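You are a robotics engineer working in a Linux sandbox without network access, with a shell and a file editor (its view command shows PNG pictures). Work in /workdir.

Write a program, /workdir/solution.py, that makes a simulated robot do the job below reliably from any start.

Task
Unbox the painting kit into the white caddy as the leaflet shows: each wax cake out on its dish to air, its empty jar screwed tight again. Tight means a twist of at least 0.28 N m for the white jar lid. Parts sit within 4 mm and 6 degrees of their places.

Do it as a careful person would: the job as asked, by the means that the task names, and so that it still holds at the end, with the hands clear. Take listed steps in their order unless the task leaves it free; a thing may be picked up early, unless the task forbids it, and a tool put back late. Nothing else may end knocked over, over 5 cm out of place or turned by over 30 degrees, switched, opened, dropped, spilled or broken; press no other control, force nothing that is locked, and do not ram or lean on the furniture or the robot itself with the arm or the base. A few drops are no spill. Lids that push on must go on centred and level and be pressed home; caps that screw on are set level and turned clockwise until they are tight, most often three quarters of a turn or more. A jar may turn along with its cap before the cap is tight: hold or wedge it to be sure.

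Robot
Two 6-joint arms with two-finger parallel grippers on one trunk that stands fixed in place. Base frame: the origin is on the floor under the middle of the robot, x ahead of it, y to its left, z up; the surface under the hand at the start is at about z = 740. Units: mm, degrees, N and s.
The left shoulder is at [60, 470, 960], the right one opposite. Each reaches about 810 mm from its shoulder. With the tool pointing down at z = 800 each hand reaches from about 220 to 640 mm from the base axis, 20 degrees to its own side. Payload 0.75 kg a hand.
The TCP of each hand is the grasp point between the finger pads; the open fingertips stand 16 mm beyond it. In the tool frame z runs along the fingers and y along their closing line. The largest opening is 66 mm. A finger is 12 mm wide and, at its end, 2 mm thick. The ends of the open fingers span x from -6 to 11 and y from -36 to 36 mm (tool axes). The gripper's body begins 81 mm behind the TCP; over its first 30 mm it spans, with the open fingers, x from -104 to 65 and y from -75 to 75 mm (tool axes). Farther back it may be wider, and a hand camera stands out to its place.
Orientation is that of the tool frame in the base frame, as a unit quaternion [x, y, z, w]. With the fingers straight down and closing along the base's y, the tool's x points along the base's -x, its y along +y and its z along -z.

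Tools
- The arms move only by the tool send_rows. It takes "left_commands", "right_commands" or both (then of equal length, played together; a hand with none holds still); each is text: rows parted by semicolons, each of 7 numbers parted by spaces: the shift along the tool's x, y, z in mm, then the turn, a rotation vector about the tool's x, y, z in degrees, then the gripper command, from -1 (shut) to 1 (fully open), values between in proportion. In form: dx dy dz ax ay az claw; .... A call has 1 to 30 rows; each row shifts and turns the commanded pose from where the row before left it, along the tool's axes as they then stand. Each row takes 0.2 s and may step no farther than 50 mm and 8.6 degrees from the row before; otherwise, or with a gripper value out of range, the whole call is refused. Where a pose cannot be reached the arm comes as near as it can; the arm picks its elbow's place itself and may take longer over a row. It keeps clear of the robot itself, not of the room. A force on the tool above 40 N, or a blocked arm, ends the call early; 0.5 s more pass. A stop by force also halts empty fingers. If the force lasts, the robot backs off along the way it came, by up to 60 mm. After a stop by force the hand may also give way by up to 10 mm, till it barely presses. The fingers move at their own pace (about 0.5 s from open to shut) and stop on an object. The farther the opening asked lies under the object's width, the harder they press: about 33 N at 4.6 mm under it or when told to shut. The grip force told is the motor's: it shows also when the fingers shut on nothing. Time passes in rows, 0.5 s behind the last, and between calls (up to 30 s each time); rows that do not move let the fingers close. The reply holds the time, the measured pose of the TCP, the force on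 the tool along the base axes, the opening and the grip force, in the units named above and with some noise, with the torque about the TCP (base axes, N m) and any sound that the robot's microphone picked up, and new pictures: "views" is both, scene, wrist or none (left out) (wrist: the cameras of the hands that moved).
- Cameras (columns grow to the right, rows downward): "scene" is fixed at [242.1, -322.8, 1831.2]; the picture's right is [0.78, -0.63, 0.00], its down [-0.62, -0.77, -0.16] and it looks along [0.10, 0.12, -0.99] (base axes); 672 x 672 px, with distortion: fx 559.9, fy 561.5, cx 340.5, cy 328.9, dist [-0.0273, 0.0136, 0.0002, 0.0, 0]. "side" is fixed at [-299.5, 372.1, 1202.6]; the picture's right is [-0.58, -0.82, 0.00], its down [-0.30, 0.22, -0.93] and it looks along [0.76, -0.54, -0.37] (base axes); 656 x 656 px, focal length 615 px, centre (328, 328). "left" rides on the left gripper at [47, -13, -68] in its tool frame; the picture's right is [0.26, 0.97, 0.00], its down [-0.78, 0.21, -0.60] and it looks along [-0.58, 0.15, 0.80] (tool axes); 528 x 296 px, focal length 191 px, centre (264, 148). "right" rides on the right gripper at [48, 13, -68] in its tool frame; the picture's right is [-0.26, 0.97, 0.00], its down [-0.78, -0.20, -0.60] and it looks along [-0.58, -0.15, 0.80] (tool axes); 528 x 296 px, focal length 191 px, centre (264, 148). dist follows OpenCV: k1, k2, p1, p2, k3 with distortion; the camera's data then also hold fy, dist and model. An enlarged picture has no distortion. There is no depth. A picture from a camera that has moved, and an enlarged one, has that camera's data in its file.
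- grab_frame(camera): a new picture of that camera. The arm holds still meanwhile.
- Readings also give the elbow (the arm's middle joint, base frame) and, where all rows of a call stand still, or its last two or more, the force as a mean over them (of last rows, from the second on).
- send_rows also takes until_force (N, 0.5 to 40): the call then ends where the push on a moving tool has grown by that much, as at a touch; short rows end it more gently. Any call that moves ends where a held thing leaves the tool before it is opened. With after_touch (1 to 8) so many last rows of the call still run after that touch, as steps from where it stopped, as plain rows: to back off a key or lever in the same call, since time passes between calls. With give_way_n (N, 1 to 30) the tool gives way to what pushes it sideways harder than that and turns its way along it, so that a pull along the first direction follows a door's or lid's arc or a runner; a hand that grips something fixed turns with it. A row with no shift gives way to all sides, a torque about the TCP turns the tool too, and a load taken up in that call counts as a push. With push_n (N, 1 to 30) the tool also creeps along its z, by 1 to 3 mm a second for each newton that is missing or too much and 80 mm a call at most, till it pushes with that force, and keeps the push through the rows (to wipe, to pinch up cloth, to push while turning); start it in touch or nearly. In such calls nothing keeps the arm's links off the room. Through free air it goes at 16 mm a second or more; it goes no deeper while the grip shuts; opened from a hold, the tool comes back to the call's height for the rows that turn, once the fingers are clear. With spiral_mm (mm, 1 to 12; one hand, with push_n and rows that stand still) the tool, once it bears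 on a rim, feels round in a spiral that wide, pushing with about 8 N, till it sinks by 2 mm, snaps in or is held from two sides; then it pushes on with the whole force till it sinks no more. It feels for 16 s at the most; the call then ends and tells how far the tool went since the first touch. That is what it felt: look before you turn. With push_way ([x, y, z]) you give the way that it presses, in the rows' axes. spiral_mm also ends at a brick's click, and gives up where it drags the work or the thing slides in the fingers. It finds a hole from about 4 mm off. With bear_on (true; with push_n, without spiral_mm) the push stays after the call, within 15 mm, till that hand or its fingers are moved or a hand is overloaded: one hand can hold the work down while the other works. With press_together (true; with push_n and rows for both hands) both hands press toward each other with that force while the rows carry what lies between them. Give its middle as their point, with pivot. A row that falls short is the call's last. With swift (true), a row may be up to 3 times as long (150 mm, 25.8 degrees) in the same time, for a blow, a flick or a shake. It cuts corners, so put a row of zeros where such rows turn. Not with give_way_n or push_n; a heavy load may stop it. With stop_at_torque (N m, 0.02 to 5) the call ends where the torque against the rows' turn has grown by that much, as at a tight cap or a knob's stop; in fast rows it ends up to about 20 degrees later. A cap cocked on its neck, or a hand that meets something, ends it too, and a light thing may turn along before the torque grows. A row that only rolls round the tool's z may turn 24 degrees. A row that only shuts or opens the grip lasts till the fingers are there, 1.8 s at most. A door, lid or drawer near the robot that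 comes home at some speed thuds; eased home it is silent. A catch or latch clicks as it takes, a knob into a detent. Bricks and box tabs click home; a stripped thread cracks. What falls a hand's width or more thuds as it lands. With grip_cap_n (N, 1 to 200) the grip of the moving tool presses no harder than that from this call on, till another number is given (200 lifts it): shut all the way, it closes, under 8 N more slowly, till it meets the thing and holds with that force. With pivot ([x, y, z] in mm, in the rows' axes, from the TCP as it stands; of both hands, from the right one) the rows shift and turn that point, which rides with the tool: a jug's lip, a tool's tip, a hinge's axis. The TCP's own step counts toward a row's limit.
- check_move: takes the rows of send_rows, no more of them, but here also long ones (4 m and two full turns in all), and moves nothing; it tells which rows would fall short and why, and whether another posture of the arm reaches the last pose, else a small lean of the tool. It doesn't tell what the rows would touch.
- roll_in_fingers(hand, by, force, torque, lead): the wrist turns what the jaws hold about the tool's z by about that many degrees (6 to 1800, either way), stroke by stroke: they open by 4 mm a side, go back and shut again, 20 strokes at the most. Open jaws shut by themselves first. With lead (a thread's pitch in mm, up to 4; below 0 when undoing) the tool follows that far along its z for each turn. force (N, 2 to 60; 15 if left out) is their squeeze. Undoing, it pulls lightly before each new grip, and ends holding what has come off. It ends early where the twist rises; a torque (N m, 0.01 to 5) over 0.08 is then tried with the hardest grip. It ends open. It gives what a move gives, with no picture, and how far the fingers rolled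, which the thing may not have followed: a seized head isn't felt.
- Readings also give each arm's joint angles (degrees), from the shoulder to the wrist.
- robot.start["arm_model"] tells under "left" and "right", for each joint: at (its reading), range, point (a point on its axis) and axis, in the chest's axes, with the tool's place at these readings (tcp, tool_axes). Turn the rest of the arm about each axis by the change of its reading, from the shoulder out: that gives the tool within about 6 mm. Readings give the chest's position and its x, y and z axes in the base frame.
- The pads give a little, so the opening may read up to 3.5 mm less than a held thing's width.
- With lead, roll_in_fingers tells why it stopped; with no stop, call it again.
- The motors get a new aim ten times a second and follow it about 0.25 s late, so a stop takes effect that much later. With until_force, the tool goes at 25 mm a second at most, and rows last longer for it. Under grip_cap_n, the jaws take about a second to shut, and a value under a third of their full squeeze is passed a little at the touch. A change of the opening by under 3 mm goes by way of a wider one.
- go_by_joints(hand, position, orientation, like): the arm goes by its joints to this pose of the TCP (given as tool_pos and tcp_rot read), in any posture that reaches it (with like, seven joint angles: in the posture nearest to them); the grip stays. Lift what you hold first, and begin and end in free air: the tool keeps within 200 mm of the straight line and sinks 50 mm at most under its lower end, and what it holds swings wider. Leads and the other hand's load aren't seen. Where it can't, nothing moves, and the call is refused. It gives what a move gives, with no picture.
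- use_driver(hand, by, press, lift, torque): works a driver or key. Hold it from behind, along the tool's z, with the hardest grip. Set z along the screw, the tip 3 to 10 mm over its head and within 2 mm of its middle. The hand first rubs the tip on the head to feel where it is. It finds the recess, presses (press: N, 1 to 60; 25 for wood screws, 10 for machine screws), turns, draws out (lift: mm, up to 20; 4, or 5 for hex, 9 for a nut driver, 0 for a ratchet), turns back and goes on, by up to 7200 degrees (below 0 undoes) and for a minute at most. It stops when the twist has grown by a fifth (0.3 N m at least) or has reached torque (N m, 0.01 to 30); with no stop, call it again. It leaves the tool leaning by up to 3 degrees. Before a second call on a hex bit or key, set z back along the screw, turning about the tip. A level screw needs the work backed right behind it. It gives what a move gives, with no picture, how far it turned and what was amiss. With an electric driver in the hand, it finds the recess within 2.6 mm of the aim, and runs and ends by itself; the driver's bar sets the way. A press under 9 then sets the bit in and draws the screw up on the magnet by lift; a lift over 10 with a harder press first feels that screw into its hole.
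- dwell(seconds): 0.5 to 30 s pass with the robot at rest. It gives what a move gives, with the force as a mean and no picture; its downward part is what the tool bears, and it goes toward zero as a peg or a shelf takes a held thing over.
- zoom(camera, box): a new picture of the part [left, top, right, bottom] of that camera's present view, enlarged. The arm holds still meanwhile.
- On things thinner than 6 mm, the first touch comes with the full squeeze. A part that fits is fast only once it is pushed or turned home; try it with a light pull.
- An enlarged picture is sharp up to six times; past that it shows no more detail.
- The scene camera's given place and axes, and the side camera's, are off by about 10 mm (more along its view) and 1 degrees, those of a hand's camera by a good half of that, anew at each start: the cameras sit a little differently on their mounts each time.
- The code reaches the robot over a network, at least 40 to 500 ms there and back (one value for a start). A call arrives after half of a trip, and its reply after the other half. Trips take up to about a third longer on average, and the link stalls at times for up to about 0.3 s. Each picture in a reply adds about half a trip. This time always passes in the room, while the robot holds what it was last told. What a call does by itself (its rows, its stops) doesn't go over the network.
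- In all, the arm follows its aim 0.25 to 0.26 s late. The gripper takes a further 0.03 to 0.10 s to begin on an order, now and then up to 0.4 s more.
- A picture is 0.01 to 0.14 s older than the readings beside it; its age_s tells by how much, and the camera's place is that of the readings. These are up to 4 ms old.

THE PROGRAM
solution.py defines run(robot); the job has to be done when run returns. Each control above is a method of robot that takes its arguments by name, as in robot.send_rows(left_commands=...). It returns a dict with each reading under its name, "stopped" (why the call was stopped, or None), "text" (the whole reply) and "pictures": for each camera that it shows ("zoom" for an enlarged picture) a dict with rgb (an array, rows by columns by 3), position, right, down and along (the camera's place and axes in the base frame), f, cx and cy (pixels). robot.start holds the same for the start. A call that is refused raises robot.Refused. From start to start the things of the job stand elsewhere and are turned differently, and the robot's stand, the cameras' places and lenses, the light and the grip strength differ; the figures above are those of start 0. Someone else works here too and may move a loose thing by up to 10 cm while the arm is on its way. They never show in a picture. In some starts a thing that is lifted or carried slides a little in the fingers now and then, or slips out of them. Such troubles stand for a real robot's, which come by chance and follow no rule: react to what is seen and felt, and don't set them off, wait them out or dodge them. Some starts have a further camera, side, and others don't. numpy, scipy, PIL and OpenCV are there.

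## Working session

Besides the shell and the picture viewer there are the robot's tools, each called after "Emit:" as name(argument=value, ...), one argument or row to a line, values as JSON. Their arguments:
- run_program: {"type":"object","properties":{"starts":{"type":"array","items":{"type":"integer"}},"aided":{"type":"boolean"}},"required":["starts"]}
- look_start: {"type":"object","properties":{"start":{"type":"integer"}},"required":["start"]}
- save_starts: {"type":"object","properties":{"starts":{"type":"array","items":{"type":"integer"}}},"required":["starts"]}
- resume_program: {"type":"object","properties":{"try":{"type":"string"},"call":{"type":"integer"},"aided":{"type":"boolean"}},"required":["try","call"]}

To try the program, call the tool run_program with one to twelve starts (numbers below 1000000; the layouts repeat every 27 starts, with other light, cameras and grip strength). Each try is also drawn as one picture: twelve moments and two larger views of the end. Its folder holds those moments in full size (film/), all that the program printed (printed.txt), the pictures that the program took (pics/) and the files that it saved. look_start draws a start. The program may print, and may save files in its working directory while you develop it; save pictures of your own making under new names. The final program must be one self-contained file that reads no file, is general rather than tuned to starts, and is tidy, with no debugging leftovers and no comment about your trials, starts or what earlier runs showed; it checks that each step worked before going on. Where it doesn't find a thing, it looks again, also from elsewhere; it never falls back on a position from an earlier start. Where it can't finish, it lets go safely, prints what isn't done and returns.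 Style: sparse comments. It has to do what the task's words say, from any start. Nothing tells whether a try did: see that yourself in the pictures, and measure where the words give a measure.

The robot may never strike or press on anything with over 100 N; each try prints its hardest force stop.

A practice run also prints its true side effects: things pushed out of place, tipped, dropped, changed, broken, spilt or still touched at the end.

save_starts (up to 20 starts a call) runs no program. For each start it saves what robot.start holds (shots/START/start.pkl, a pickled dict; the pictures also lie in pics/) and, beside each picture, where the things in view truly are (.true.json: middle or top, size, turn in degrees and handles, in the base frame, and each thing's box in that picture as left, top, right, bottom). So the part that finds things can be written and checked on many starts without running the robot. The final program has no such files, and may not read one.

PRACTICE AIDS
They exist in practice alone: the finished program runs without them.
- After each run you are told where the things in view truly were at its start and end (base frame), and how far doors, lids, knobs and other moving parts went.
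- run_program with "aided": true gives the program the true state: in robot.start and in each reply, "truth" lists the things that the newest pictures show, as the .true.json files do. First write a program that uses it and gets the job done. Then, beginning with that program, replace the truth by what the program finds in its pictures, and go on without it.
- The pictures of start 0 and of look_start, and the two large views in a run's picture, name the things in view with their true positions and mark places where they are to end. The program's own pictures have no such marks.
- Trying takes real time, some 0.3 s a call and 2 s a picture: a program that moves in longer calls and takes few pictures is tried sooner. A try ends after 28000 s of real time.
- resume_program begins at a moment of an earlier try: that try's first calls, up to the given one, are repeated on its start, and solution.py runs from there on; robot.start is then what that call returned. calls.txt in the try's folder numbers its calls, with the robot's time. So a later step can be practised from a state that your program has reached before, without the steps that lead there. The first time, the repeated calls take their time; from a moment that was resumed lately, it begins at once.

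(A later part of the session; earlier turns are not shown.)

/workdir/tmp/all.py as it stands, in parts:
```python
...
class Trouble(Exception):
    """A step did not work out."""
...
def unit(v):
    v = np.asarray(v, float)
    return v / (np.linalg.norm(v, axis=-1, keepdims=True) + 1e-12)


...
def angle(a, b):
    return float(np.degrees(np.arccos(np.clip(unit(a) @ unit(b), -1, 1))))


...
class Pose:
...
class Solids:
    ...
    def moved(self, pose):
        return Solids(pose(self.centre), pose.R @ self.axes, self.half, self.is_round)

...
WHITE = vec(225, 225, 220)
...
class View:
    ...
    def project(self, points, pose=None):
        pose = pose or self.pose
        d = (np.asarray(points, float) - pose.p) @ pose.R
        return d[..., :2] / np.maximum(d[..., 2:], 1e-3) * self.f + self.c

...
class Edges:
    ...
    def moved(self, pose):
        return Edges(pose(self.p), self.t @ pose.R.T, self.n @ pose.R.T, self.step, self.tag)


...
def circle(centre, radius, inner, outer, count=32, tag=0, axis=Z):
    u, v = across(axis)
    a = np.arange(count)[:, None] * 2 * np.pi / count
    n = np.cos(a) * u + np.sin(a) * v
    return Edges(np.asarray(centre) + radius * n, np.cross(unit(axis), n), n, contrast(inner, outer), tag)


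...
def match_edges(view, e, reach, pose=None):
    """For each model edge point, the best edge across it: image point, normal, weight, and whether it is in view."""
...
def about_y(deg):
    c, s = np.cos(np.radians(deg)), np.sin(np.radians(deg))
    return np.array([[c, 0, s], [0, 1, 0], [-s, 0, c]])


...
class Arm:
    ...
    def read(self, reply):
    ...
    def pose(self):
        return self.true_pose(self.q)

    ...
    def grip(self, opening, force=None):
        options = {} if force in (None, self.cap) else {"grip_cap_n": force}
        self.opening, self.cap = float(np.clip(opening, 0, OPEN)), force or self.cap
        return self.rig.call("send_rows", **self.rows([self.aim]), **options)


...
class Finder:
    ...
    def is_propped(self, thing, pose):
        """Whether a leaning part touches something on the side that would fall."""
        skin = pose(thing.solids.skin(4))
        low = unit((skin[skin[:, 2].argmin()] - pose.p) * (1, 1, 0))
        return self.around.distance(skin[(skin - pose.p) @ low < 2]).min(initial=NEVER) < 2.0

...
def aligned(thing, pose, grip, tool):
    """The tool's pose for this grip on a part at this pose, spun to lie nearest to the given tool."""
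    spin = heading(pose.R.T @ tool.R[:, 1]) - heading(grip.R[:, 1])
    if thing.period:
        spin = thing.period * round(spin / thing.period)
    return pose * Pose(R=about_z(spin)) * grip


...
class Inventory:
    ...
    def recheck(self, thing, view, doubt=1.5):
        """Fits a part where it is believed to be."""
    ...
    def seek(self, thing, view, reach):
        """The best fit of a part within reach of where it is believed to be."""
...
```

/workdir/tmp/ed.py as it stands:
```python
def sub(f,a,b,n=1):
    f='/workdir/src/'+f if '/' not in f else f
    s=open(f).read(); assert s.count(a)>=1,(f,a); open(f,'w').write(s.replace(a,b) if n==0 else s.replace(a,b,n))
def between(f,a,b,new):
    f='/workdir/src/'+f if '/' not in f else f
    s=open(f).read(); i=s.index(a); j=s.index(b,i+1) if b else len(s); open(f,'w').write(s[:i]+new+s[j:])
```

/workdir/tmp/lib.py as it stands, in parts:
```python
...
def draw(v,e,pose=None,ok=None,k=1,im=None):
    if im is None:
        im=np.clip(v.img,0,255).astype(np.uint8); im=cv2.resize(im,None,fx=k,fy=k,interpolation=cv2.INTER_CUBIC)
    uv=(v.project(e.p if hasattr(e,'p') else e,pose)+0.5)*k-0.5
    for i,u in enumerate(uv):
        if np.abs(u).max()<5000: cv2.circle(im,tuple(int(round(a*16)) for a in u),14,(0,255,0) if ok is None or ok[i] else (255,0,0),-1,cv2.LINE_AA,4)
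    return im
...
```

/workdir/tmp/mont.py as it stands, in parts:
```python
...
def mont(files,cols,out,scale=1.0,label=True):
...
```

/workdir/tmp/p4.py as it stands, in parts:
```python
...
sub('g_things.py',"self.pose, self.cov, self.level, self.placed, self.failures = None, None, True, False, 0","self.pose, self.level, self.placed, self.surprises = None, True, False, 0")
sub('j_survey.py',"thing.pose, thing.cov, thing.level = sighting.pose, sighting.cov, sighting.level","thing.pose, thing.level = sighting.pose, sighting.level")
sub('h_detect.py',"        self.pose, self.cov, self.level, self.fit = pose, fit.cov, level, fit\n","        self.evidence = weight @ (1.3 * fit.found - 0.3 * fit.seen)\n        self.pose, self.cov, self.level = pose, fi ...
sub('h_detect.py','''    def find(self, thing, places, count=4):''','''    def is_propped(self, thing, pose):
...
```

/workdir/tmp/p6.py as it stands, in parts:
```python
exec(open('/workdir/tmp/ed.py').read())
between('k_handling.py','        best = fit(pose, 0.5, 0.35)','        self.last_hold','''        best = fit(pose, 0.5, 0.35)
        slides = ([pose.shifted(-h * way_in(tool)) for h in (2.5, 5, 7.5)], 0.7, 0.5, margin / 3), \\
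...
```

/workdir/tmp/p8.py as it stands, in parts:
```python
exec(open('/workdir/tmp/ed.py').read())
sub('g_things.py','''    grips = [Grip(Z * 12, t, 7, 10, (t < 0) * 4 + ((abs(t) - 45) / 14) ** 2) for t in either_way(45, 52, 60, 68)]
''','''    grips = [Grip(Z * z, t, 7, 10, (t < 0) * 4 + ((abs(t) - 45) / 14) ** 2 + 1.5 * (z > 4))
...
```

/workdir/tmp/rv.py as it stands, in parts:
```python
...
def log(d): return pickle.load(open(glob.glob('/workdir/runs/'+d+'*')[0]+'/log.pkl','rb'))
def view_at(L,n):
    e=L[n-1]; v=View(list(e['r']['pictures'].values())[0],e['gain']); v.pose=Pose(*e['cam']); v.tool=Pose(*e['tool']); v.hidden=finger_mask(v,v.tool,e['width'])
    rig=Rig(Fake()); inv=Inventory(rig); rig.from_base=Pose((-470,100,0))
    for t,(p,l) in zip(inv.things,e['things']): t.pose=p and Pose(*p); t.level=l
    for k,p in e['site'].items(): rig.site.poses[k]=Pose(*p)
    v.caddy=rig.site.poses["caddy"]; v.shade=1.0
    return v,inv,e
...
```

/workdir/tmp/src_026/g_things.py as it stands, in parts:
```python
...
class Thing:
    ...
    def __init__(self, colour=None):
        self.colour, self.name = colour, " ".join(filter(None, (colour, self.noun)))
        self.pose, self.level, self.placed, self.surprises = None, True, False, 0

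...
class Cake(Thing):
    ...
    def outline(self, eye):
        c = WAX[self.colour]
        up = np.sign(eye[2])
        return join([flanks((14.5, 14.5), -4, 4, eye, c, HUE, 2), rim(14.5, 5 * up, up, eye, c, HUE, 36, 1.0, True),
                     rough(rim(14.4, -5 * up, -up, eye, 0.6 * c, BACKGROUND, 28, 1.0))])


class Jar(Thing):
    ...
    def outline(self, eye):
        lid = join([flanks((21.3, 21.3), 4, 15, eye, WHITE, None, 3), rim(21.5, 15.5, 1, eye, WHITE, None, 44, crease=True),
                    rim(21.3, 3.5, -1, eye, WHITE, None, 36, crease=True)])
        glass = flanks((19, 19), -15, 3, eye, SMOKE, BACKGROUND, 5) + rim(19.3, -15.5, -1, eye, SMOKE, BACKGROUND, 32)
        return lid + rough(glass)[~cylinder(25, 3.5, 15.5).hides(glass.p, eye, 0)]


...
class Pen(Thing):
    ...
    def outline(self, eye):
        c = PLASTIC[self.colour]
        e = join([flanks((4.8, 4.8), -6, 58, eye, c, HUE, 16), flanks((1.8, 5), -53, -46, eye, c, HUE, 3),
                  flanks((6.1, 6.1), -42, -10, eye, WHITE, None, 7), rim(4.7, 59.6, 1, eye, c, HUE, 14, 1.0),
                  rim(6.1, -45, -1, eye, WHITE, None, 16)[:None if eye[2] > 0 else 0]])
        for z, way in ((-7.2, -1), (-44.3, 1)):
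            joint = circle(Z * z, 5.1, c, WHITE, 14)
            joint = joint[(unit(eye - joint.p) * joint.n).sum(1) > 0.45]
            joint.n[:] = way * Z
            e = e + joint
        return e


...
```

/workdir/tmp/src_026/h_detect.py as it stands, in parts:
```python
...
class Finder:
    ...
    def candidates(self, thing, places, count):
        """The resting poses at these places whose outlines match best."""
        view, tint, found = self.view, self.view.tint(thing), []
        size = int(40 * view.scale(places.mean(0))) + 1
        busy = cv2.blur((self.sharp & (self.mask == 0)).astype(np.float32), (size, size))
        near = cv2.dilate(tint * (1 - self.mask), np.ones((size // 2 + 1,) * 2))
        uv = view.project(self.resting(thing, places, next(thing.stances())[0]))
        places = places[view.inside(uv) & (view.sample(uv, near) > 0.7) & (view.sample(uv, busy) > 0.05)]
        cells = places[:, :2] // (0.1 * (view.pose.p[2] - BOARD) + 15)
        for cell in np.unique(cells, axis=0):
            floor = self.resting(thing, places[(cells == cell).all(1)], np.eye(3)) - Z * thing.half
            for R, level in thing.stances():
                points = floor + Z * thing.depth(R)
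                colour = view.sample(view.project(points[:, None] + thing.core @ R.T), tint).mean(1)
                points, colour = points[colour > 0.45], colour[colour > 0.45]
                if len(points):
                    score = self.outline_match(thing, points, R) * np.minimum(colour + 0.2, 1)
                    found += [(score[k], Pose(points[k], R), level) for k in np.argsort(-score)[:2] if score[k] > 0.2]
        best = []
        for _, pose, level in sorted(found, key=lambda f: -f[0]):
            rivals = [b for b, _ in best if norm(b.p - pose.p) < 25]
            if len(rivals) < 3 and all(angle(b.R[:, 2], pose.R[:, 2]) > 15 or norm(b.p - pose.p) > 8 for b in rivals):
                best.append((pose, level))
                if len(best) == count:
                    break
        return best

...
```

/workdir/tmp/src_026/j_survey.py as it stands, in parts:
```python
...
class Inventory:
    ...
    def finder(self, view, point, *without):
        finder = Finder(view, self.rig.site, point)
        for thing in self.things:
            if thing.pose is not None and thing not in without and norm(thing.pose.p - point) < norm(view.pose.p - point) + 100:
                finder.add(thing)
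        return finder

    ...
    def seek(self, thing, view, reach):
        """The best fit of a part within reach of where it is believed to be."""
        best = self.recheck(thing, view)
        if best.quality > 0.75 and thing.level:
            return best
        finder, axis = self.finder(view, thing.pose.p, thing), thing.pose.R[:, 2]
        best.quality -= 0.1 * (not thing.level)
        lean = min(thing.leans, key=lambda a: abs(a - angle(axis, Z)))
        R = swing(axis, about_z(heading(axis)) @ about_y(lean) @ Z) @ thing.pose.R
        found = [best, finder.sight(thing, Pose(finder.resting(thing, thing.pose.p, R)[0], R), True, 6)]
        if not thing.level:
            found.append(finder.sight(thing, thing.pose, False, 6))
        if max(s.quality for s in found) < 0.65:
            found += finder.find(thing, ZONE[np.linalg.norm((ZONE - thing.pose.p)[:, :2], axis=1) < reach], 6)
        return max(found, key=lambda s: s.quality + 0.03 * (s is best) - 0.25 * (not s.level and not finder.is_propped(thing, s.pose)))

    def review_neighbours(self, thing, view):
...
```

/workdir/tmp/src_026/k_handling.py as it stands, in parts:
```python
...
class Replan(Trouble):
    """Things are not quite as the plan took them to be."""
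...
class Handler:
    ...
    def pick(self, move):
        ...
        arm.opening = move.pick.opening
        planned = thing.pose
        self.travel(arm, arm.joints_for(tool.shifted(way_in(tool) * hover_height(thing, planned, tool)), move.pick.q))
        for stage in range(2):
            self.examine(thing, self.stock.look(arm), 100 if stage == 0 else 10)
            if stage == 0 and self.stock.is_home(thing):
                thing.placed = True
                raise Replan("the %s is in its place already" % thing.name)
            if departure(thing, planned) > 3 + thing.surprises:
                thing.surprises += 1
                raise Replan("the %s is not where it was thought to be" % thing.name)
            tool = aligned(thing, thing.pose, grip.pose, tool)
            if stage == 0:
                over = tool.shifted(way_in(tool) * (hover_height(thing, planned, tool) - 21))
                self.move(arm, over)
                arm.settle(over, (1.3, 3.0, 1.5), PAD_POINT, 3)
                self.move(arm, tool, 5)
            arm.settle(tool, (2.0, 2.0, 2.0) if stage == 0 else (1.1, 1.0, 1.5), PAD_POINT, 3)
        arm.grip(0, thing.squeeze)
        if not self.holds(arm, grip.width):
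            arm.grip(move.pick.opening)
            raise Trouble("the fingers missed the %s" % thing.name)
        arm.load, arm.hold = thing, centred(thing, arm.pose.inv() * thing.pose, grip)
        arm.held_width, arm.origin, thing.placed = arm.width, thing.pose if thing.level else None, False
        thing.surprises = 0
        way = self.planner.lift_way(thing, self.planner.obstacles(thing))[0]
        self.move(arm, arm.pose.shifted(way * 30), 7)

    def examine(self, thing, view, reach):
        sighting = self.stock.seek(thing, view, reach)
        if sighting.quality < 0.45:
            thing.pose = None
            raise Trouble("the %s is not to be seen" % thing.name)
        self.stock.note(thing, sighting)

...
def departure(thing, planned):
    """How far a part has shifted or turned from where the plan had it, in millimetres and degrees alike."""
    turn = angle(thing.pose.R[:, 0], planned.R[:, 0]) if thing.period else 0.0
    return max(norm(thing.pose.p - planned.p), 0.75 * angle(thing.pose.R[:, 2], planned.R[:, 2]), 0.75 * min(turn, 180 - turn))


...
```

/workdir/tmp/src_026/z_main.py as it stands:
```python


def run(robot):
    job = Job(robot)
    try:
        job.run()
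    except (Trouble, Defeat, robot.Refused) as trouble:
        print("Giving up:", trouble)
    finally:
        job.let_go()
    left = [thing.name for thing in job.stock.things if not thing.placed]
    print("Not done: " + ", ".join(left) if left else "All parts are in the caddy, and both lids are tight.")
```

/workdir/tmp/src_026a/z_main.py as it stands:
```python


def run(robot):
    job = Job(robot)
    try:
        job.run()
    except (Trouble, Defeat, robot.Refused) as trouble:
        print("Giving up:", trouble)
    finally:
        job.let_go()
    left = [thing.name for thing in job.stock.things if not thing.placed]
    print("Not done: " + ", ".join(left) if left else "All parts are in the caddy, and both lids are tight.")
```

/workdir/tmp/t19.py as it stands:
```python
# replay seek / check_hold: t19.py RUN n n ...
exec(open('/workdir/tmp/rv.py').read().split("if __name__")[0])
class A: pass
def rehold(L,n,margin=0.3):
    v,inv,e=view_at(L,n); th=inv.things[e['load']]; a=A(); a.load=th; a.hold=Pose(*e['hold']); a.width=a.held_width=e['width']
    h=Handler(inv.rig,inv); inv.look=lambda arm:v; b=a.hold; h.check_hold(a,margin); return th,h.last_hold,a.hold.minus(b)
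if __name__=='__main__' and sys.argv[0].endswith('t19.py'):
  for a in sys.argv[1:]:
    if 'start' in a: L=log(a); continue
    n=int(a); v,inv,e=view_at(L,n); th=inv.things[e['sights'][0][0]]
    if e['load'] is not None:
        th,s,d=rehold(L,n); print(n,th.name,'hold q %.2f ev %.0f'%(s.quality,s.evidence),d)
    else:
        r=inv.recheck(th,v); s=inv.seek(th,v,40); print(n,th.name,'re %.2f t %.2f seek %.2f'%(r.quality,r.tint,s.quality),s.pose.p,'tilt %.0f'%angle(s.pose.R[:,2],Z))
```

View /workdir/tmp/m.png

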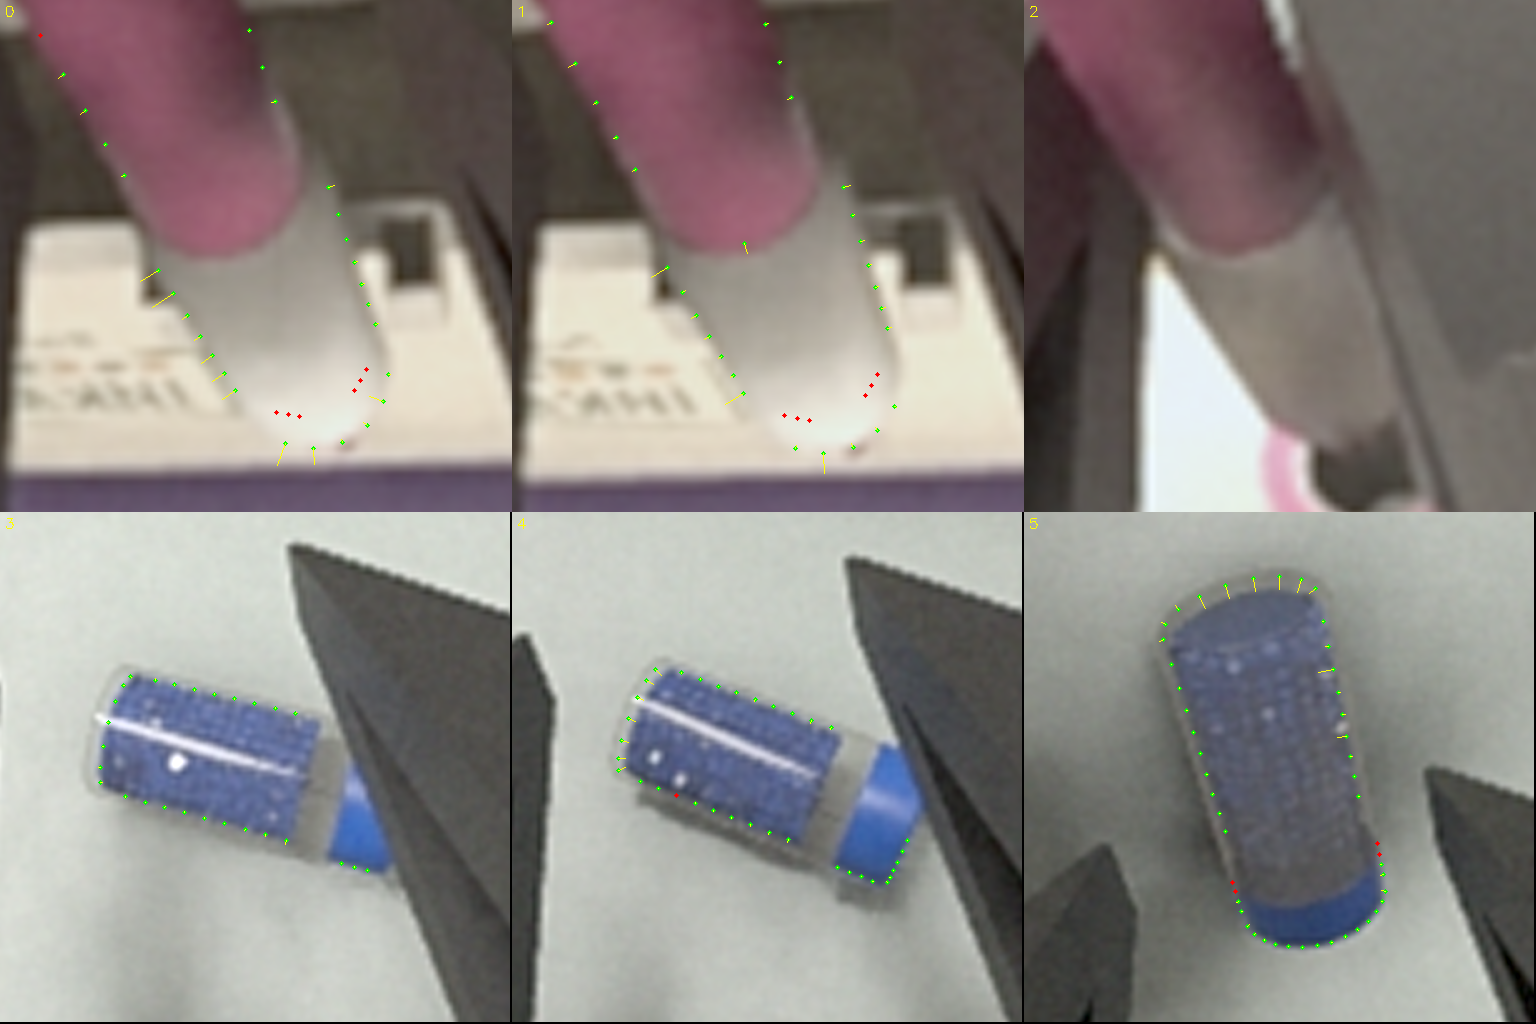

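```bash
cd /workdir && cat > tmp/p9.py <<'EOF'
exec(open('/workdir/tmp/ed.py').read())
sub('g_things.py','''            joint = circle(Z * z, 5.1, c, WHITE, 14)
            joint = joint[(unit(eye - joint.p) * joint.n).sum(1) > 0.45]
''','''            joint = circle(Z * z, 5.1, c, WHITE, 18)
            joint = joint[(unit(eye - joint.p) * joint.n).sum(1) > (0.12 if (eye[2] - z) * way < 0 else 0.55)]
''')
sub('h_detect.py','''        view, tint, found = self.view, self.view.tint(thing), []
''','''        view, found = self.view, []
        tint = np.where(view.hidden > 0.5, np.float32(0.45), view.tint(thing))
''')
sub('k_handling.py','''            if departure(thing, planned) > 3 + thing.surprises:
''','''            if departure(thing, planned) > 20 and not thing.doubted:
                thing.pose, thing.doubted = None, True
                raise Trouble("the %s has moved" % thing.name)
            if departure(thing, planned) > 3 + thing.surprises:
                thing.doubted &= departure(thing, planned) < 20
''')
sub('k_handling.py','''        thing.surprises = 0
''','''        thing.surprises, thing.doubted = 0, False
''')
sub('g_things.py','''self.pose, self.level, self.placed, self.surprises = None, True, False, 0''','''self.pose, self.level, self.placed, self.surprises, self.doubted = None, True, False, 0, False''')
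EOF
python tmp/p9.py
cat > tmp/t28.py <<'EOF'
# pen joint residuals at the true rack pose, and recheck errors
exec(open('/workdir/tmp/rv.py').read().split("if __name__")[0])
rows=[]
for d in sorted(glob.glob('/workdir/runs/02[56]_*')):
    L=pickle.load(open(d+'/log.pkl','rb'))
    for n,e in enumerate(L,1):
        if 'cam' not in e or 'things' not in e or e.get('load') is not None: continue
        for i,p in e.get('sights',[]):
            if i in (8,9) and p[0][2]<785 and abs(p[0][0]+43)<9:
                v,inv,_=view_at(L,n); th=inv.things[i]; true=Pose((-43,-228 if i==8 else -338,777.5),about_y(-90))
                th.pose=Pose(true.p+(0.0,0.2,0),true.R); s=inv.recheck(th,v)
                ed=th.outline(true.inv()(v.pose.p)); j=ed[(np.abs(ed.p[:,2]+7.2)<0.01)&(ed.n[:,2]<-0.9)].moved(true)
                tgt,nn,w,seen=match_edges(v,j,3) if len(j) else (np.zeros((0,2)),)*4
                ok=(w>0.3) if len(j) else []
                slope=((v.project(j.p+X)-v.project(j.p))*nn).sum(1) if len(j) else 0
                dx=np.median((((tgt-v.project(j.p))*nn).sum(1)/slope)[ok]) if np.sum(ok) else np.nan
                print(d[-11:],n,th.colour,'view %.0f'%angle(v.pose.p-true((0,0,-7)),true.R[:,2]),'joint',len(j),np.sum(ok),'dx %.1f'%dx,'old %.1f new'%(p[0][0]+43),s.pose.p-true.p,'q %.2f'%s.quality)
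EOF
python tmp/t28.py | head -70
```

```text
025_start29 446 pink view 39 joint 8 7 dx -0.0 old -0.1 new [-0.06  0.24  0.04] q 0.76
025_start29 450 pink view 25 joint 7 6 dx 0.5 old -0.7 new [-0.74  0.53  0.07] q 0.84
025_start29 478 blue view 33 joint 7 7 dx -1.0 old -0.6 new [-0.74  0.04 -0.07] q 0.75
025_start29 485 blue view 18 joint 6 6 dx -0.9 old -0.7 new [-0.71 -0.3   0.08] q 0.75
025_start34 491 pink view 43 joint 8 6 dx 1.0 old 0.7 new [0.59 0.29 0.09] q 0.69
025_start34 494 pink view 28 joint 7 6 dx 1.3 old 0.7 new [0.22 0.55 0.24] q 0.79
025_start34 520 blue view 37 joint 7 7 dx 0.4 old 0.2 new [0.13 0.22 0.01] q 0.61
025_start34 523 blue view 21 joint 6 6 dx 0.0 old 0.3 new [ 0.27 -0.24  0.05] q 0.79
025_start35 431 pink view 39 joint 8 6 dx 0.9 old 0.5 new [0.54 0.27 0.09] q 0.80
025_start35 434 pink view 26 joint 7 6 dx 1.9 old 0.1 new [0.08 0.09 0.22] q 0.83
025_start35 459 blue view 33 joint 7 7 dx -1.2 old -0.8 new [-0.8   0.11 -0.12] q 0.79
025_start35 463 blue view 19 joint 6 6 dx -0.9 old -0.9 new [-0.75 -0.35 -0.02] q 0.81
025_start36 301 pink view 40 joint 8 6 dx 0.5 old 0.2 new [0.28 0.12 0.06] q 0.77
025_start36 305 pink view 27 joint 7 6 dx 1.4 old -0.3 new [-0.36 -0.11  0.24] q 0.86
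025_start36 336 blue view 35 joint 7 7 dx -1.2 old -0.7 new [-0.74 -0.35 -0.13] q 0.69
025_start36 340 blue view 21 joint 6 6 dx -2.3 old -0.6 new [-0.59 -0.6  -0.15] q 0.77
025_start37 276 pink view 44 joint 8 6 dx 0.9 old 0.6 new [0.58 0.25 0.07] q 0.69
025_start37 279 pink view 27 joint 7 6 dx 1.4 old 0.6 new [0.63 0.25 0.23] q 0.82
025_start37 307 blue view 38 joint 8 8 dx -1.1 old -0.5 new [-0.65 -0.39 -0.17] q 0.71
025_start37 311 blue view 20 joint 6 6 dx -2.9 old -0.2 new [-0.28 -0.95 -0.24] q 0.80
025_start43 421 pink view 43 joint 8 6 dx 0.2 old 0.1 new [ 0.11  0.24 -0.  ] q 0.68
025_start43 425 pink view 29 joint 7 6 dx 1.1 old -0.3 new [-0.32  0.23  0.08] q 0.83
025_start43 472 blue view 36 joint 7 7 dx -0.9 old -0.7 new [-0.71  0.16 -0.16] q 0.70
025_start43 475 blue view 22 joint 6 6 dx -4.2 old -1.4 new [-1.39 -0.53 -0.48] q 0.75
026_start29 461 pink view 42 joint 8 6 dx 0.8 old 0.4 new [0.45 0.25 0.12] q 0.73
026_start29 464 pink view 27 joint 7 6 dx 1.5 old -0.2 new [-0.27  0.19  0.26] q 0.83
026_start29 490 blue view 35 joint 8 8 dx -0.9 old -3.1 new [-0.59 -0.01 -0.09] q 0.71
026_start29 494 blue view 20 joint 6 6 dx 0.1 old -0.6 new [-0.6  -0.23  0.12] q 0.78
026_start34 313 pink view 45 joint 8 7 dx 0.6 old 0.4 new [ 0.47 -0.    0.05] q 0.73
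026_start34 316 pink view 30 joint 7 6 dx 1.8 old 4.2 new [0.84 0.07 0.37] q 0.73
026_start34 318 pink view 46 joint 8 6 dx 0.9 old 1.8 new [ 0.69 -0.06  0.14] q 0.66
026_start34 321 pink view 30 joint 7 7 dx 1.6 old 6.0 new [0.66 0.17 0.38] q 0.71
026_start34 372 blue view 35 joint 7 7 dx 0.4 old -0.0 new [0.17 1.54 0.06] q 0.68
026_start34 375 blue view 17 joint 5 5 dx 4.3 old -0.6 new [-0.63  1.5   0.55] q 0.69
026_start35 289 pink view 42 joint 8 7 dx 0.5 old 0.2 new [0.35 0.16 0.1 ] q 0.74
026_start35 293 pink view 28 joint 7 6 dx 1.1 old -0.9 new [-0.81  0.23  0.4 ] q 0.83
026_start35 321 blue view 36 joint 7 7 dx -0.5 old -0.5 new [-0.48  0.17 -0.03] q 0.73
026_start35 324 blue view 21 joint 6 6 dx -1.0 old -1.0 new [-0.92 -0.28  0.04] q 0.79
026_start42 310 pink view 39 joint 8 6 dx 1.0 old 0.5 new [0.58 0.22 0.12] q 0.78
026_start42 313 pink view 25 joint 7 6 dx 2.2 old 0.1 new [-0.03  0.18  0.24] q 0.79
026_start42 341 blue view 32 joint 7 7 dx 0.4 old -0.2 new [-0.    0.31  0.02] q 0.77
026_start42 344 blue view 17 joint 6 6 dx 2.4 old 0.2 new [0.13 0.31 0.39] q 0.79
026_start43 290 pink view 45 joint 8 8 dx -1.9 old -1.5 new [-1.54  0.21 -0.16] q 0.73
026_start43 294 pink view 31 joint 7 6 dx -0.7 old -1.5 new [-0.56  0.1  -0.03] q 0.73
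026_start43 321 blue view 39 joint 8 8 dx -0.8 old -0.5 new [-0.49 -0.24 -0.12] q 0.66
026_start43 325 blue view 23 joint 6 6 dx -2.1 old -0.5 new [-0.5  -0.55 -0.33] q 0.74
026_start44 292 pink view 45 joint 8 8 dx 0.1 old 0.1 new [-0.04  0.21  0.08] q 0.70
026_start44 297 pink view 26 joint 7 7 dx 1.5 old -0.2 new [0.22 0.4  0.27] q 0.70
026_start44 325 blue view 40 joint 7 7 dx -0.9 old -0.6 new [-0.7   0.13 -0.04] q 0.63
026_start44 331 blue view 20 joint 6 6 dx 0.6 old -0.9 new [-0.78  0.31  0.33] q 0.84
```

```bash
cd /workdir && cat > tmp/t29.py <<'EOF'
# t29.py RUN n idx ...: replay seek
exec(open('/workdir/tmp/rv.py').read().split("if __name__")[0])
ims=[]; a=sys.argv[1:]
while a:
    if 'start' in a[0]: L=log(a.pop(0))
    n=int(a.pop(0)); v,inv,e=view_at(L,n); i=e['sights'][0][0]; th=inv.things[i]
    r=inv.recheck(th,v); s=inv.seek(th,v,100); print(n,th.name,'from',th.pose.p,th.level,'recheck %.2f share %.2f tint %.2f'%(r.quality,r.share,r.tint),'->',s.pose.p,'tilt %.0f q %.2f share %.2f tint %.2f'%(angle(s.pose.R[:,2],Z),s.quality,s.share,s.tint),s.level)
    im=draw(v,np.zeros((0,3)),k=1.5); draw(v,th.outline(s.pose.inv()(v.pose.p)).moved(s.pose),k=1.5,im=im); ims.append(im)
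mont(ims,2,'/workdir/tmp/m.png')
EOF
python tmp/t29.py 026_start42 249 257 026_start35 232 236; python tmp/t25.py pen 2>&1 | tail -20
```

```text
249 blue tube from [ 226.13 -223.42  767.  ] True recheck 0.23 share 0.23 tint 0.94 -> [ 228.74 -227.81  768.46] tilt 171 q 0.67 share 0.77 tint 0.96 False
257 blue tube from [ 227.53 -239.56  769.47] False recheck 0.35 share 0.35 tint 0.75 -> [ 221.81 -219.71  752.5 ] tilt 90 q 0.59 share 0.59 tint 1.00 True
232 pink tube from [149.14  45.13 767.  ] True recheck 0.71 share 0.84 tint 0.49 -> [149.27  51.68 769.96] tilt 17 q 0.82 share 0.92 tint 0.72 False
236 pink tube from [149.37  45.12 766.98] True recheck 0.90 share 0.96 tint 0.56 -> [148.62  44.8  767.09] tilt 0 q 0.90 share 0.96 tint 0.56 True
pen        none n18 xy>1.5:0 >3:0 z>2.5:0 a>4:0 | drop n36 xy>1.5:0 >3:0 z>2.5:8 a>4:0 | pivot n36 xy>1.5:2 >3:0 z>2.5:0 a>4:0
[]
```

View /workdir/tmp/m.png

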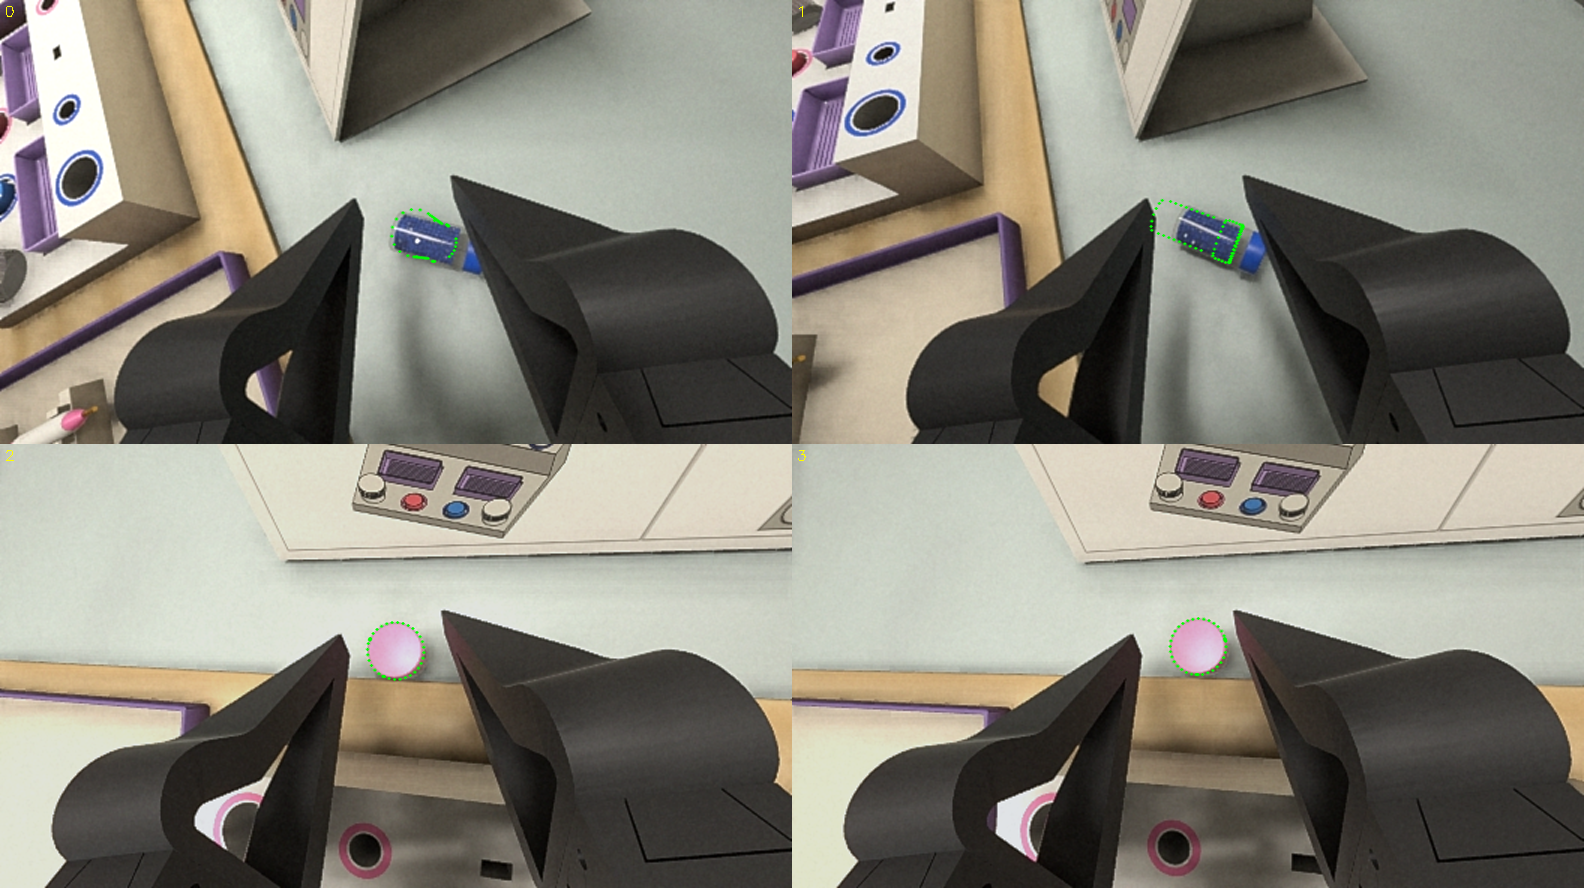

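```bash
cd /workdir && cat > tmp/p10.py <<'EOF'
exec(open('/workdir/tmp/ed.py').read())
sub('j_survey.py','''        return max(found, key=lambda s: s.quality + 0.03 * (s is best) - 0.25 * (not s.level and not finder.is_propped(thing, s.pose)))
''','''
        def merit(s):
            if s.level:
                return s.quality + 0.03 * (s is best)
            return s.quality - 0.1 * thing.level - 0.25 * (not finder.is_propped(thing, s.pose))

        return max(found, key=merit)
''')
between('k_handling.py','''            if departure(thing, planned) > 20 and''','''            tool = aligned(thing, thing.pose, grip.pose, tool)''','''            self.confirm(thing, planned)
''')
sub('k_handling.py','''    def examine(self, thing, view, reach):''','''    def confirm(self, thing, planned):
        """Calls a pick off if the part is not as planned; every other large change is first checked from above."""
        change = departure(thing, planned)
        if change > 20:
            thing.doubted = not thing.doubted
            if thing.doubted:
                thing.pose = None
                raise Trouble("the %s has moved" % thing.name)
        if change > 3 + thing.surprises:
            thing.surprises += 1
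            raise Replan("the %s is not where it was thought to be" % thing.name)

    def examine(self, thing, view, reach):''')
EOF
python tmp/p10.py; python tmp/t29.py 026_start35 232; sed -n '/def pick/,/def examine/p' src/k_handling.py | head -24; ./build.sh src/z_main.py exp/dbg.py exp/full.py
```

```text
232 pink tube from [149.14  45.13 767.  ] True recheck 0.71 share 0.84 tint 0.49 -> [148.92  44.74 767.11] tilt 0 q 0.71 share 0.84 tint 0.49 True
    def pick(self, move):
        arm, thing, grip, tool = move.arm, move.thing, move.grip, move.pick.tool
        self.use(arm)
        arm.opening = move.pick.opening
        planned = thing.pose
        self.travel(arm, arm.joints_for(tool.shifted(way_in(tool) * hover_height(thing, planned, tool)), move.pick.q))
        for stage in range(2):
            self.examine(thing, self.stock.look(arm), 100 if stage == 0 else 10)
            if stage == 0 and self.stock.is_home(thing):
                thing.placed = True
                raise Replan("the %s is in its place already" % thing.name)
            self.confirm(thing, planned)
            tool = aligned(thing, thing.pose, grip.pose, tool)
            if stage == 0:
                over = tool.shifted(way_in(tool) * (hover_height(thing, planned, tool) - 21))
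                self.move(arm, over)
                arm.settle(over, (1.3, 3.0, 1.5), PAD_POINT, 3)
                self.move(arm, tool, 5)
            arm.settle(tool, (2.0, 2.0, 2.0) if stage == 0 else (1.1, 1.0, 1.5), PAD_POINT, 3)
        arm.grip(0, thing.squeeze)
        if not self.holds(arm, grip.width):
            arm.grip(move.pick.opening)
            raise Trouble("the fingers missed the %s" % thing.name)
        arm.load, arm.hold = thing, centred(thing, arm.pose.inv() * thing.pose, grip)
```

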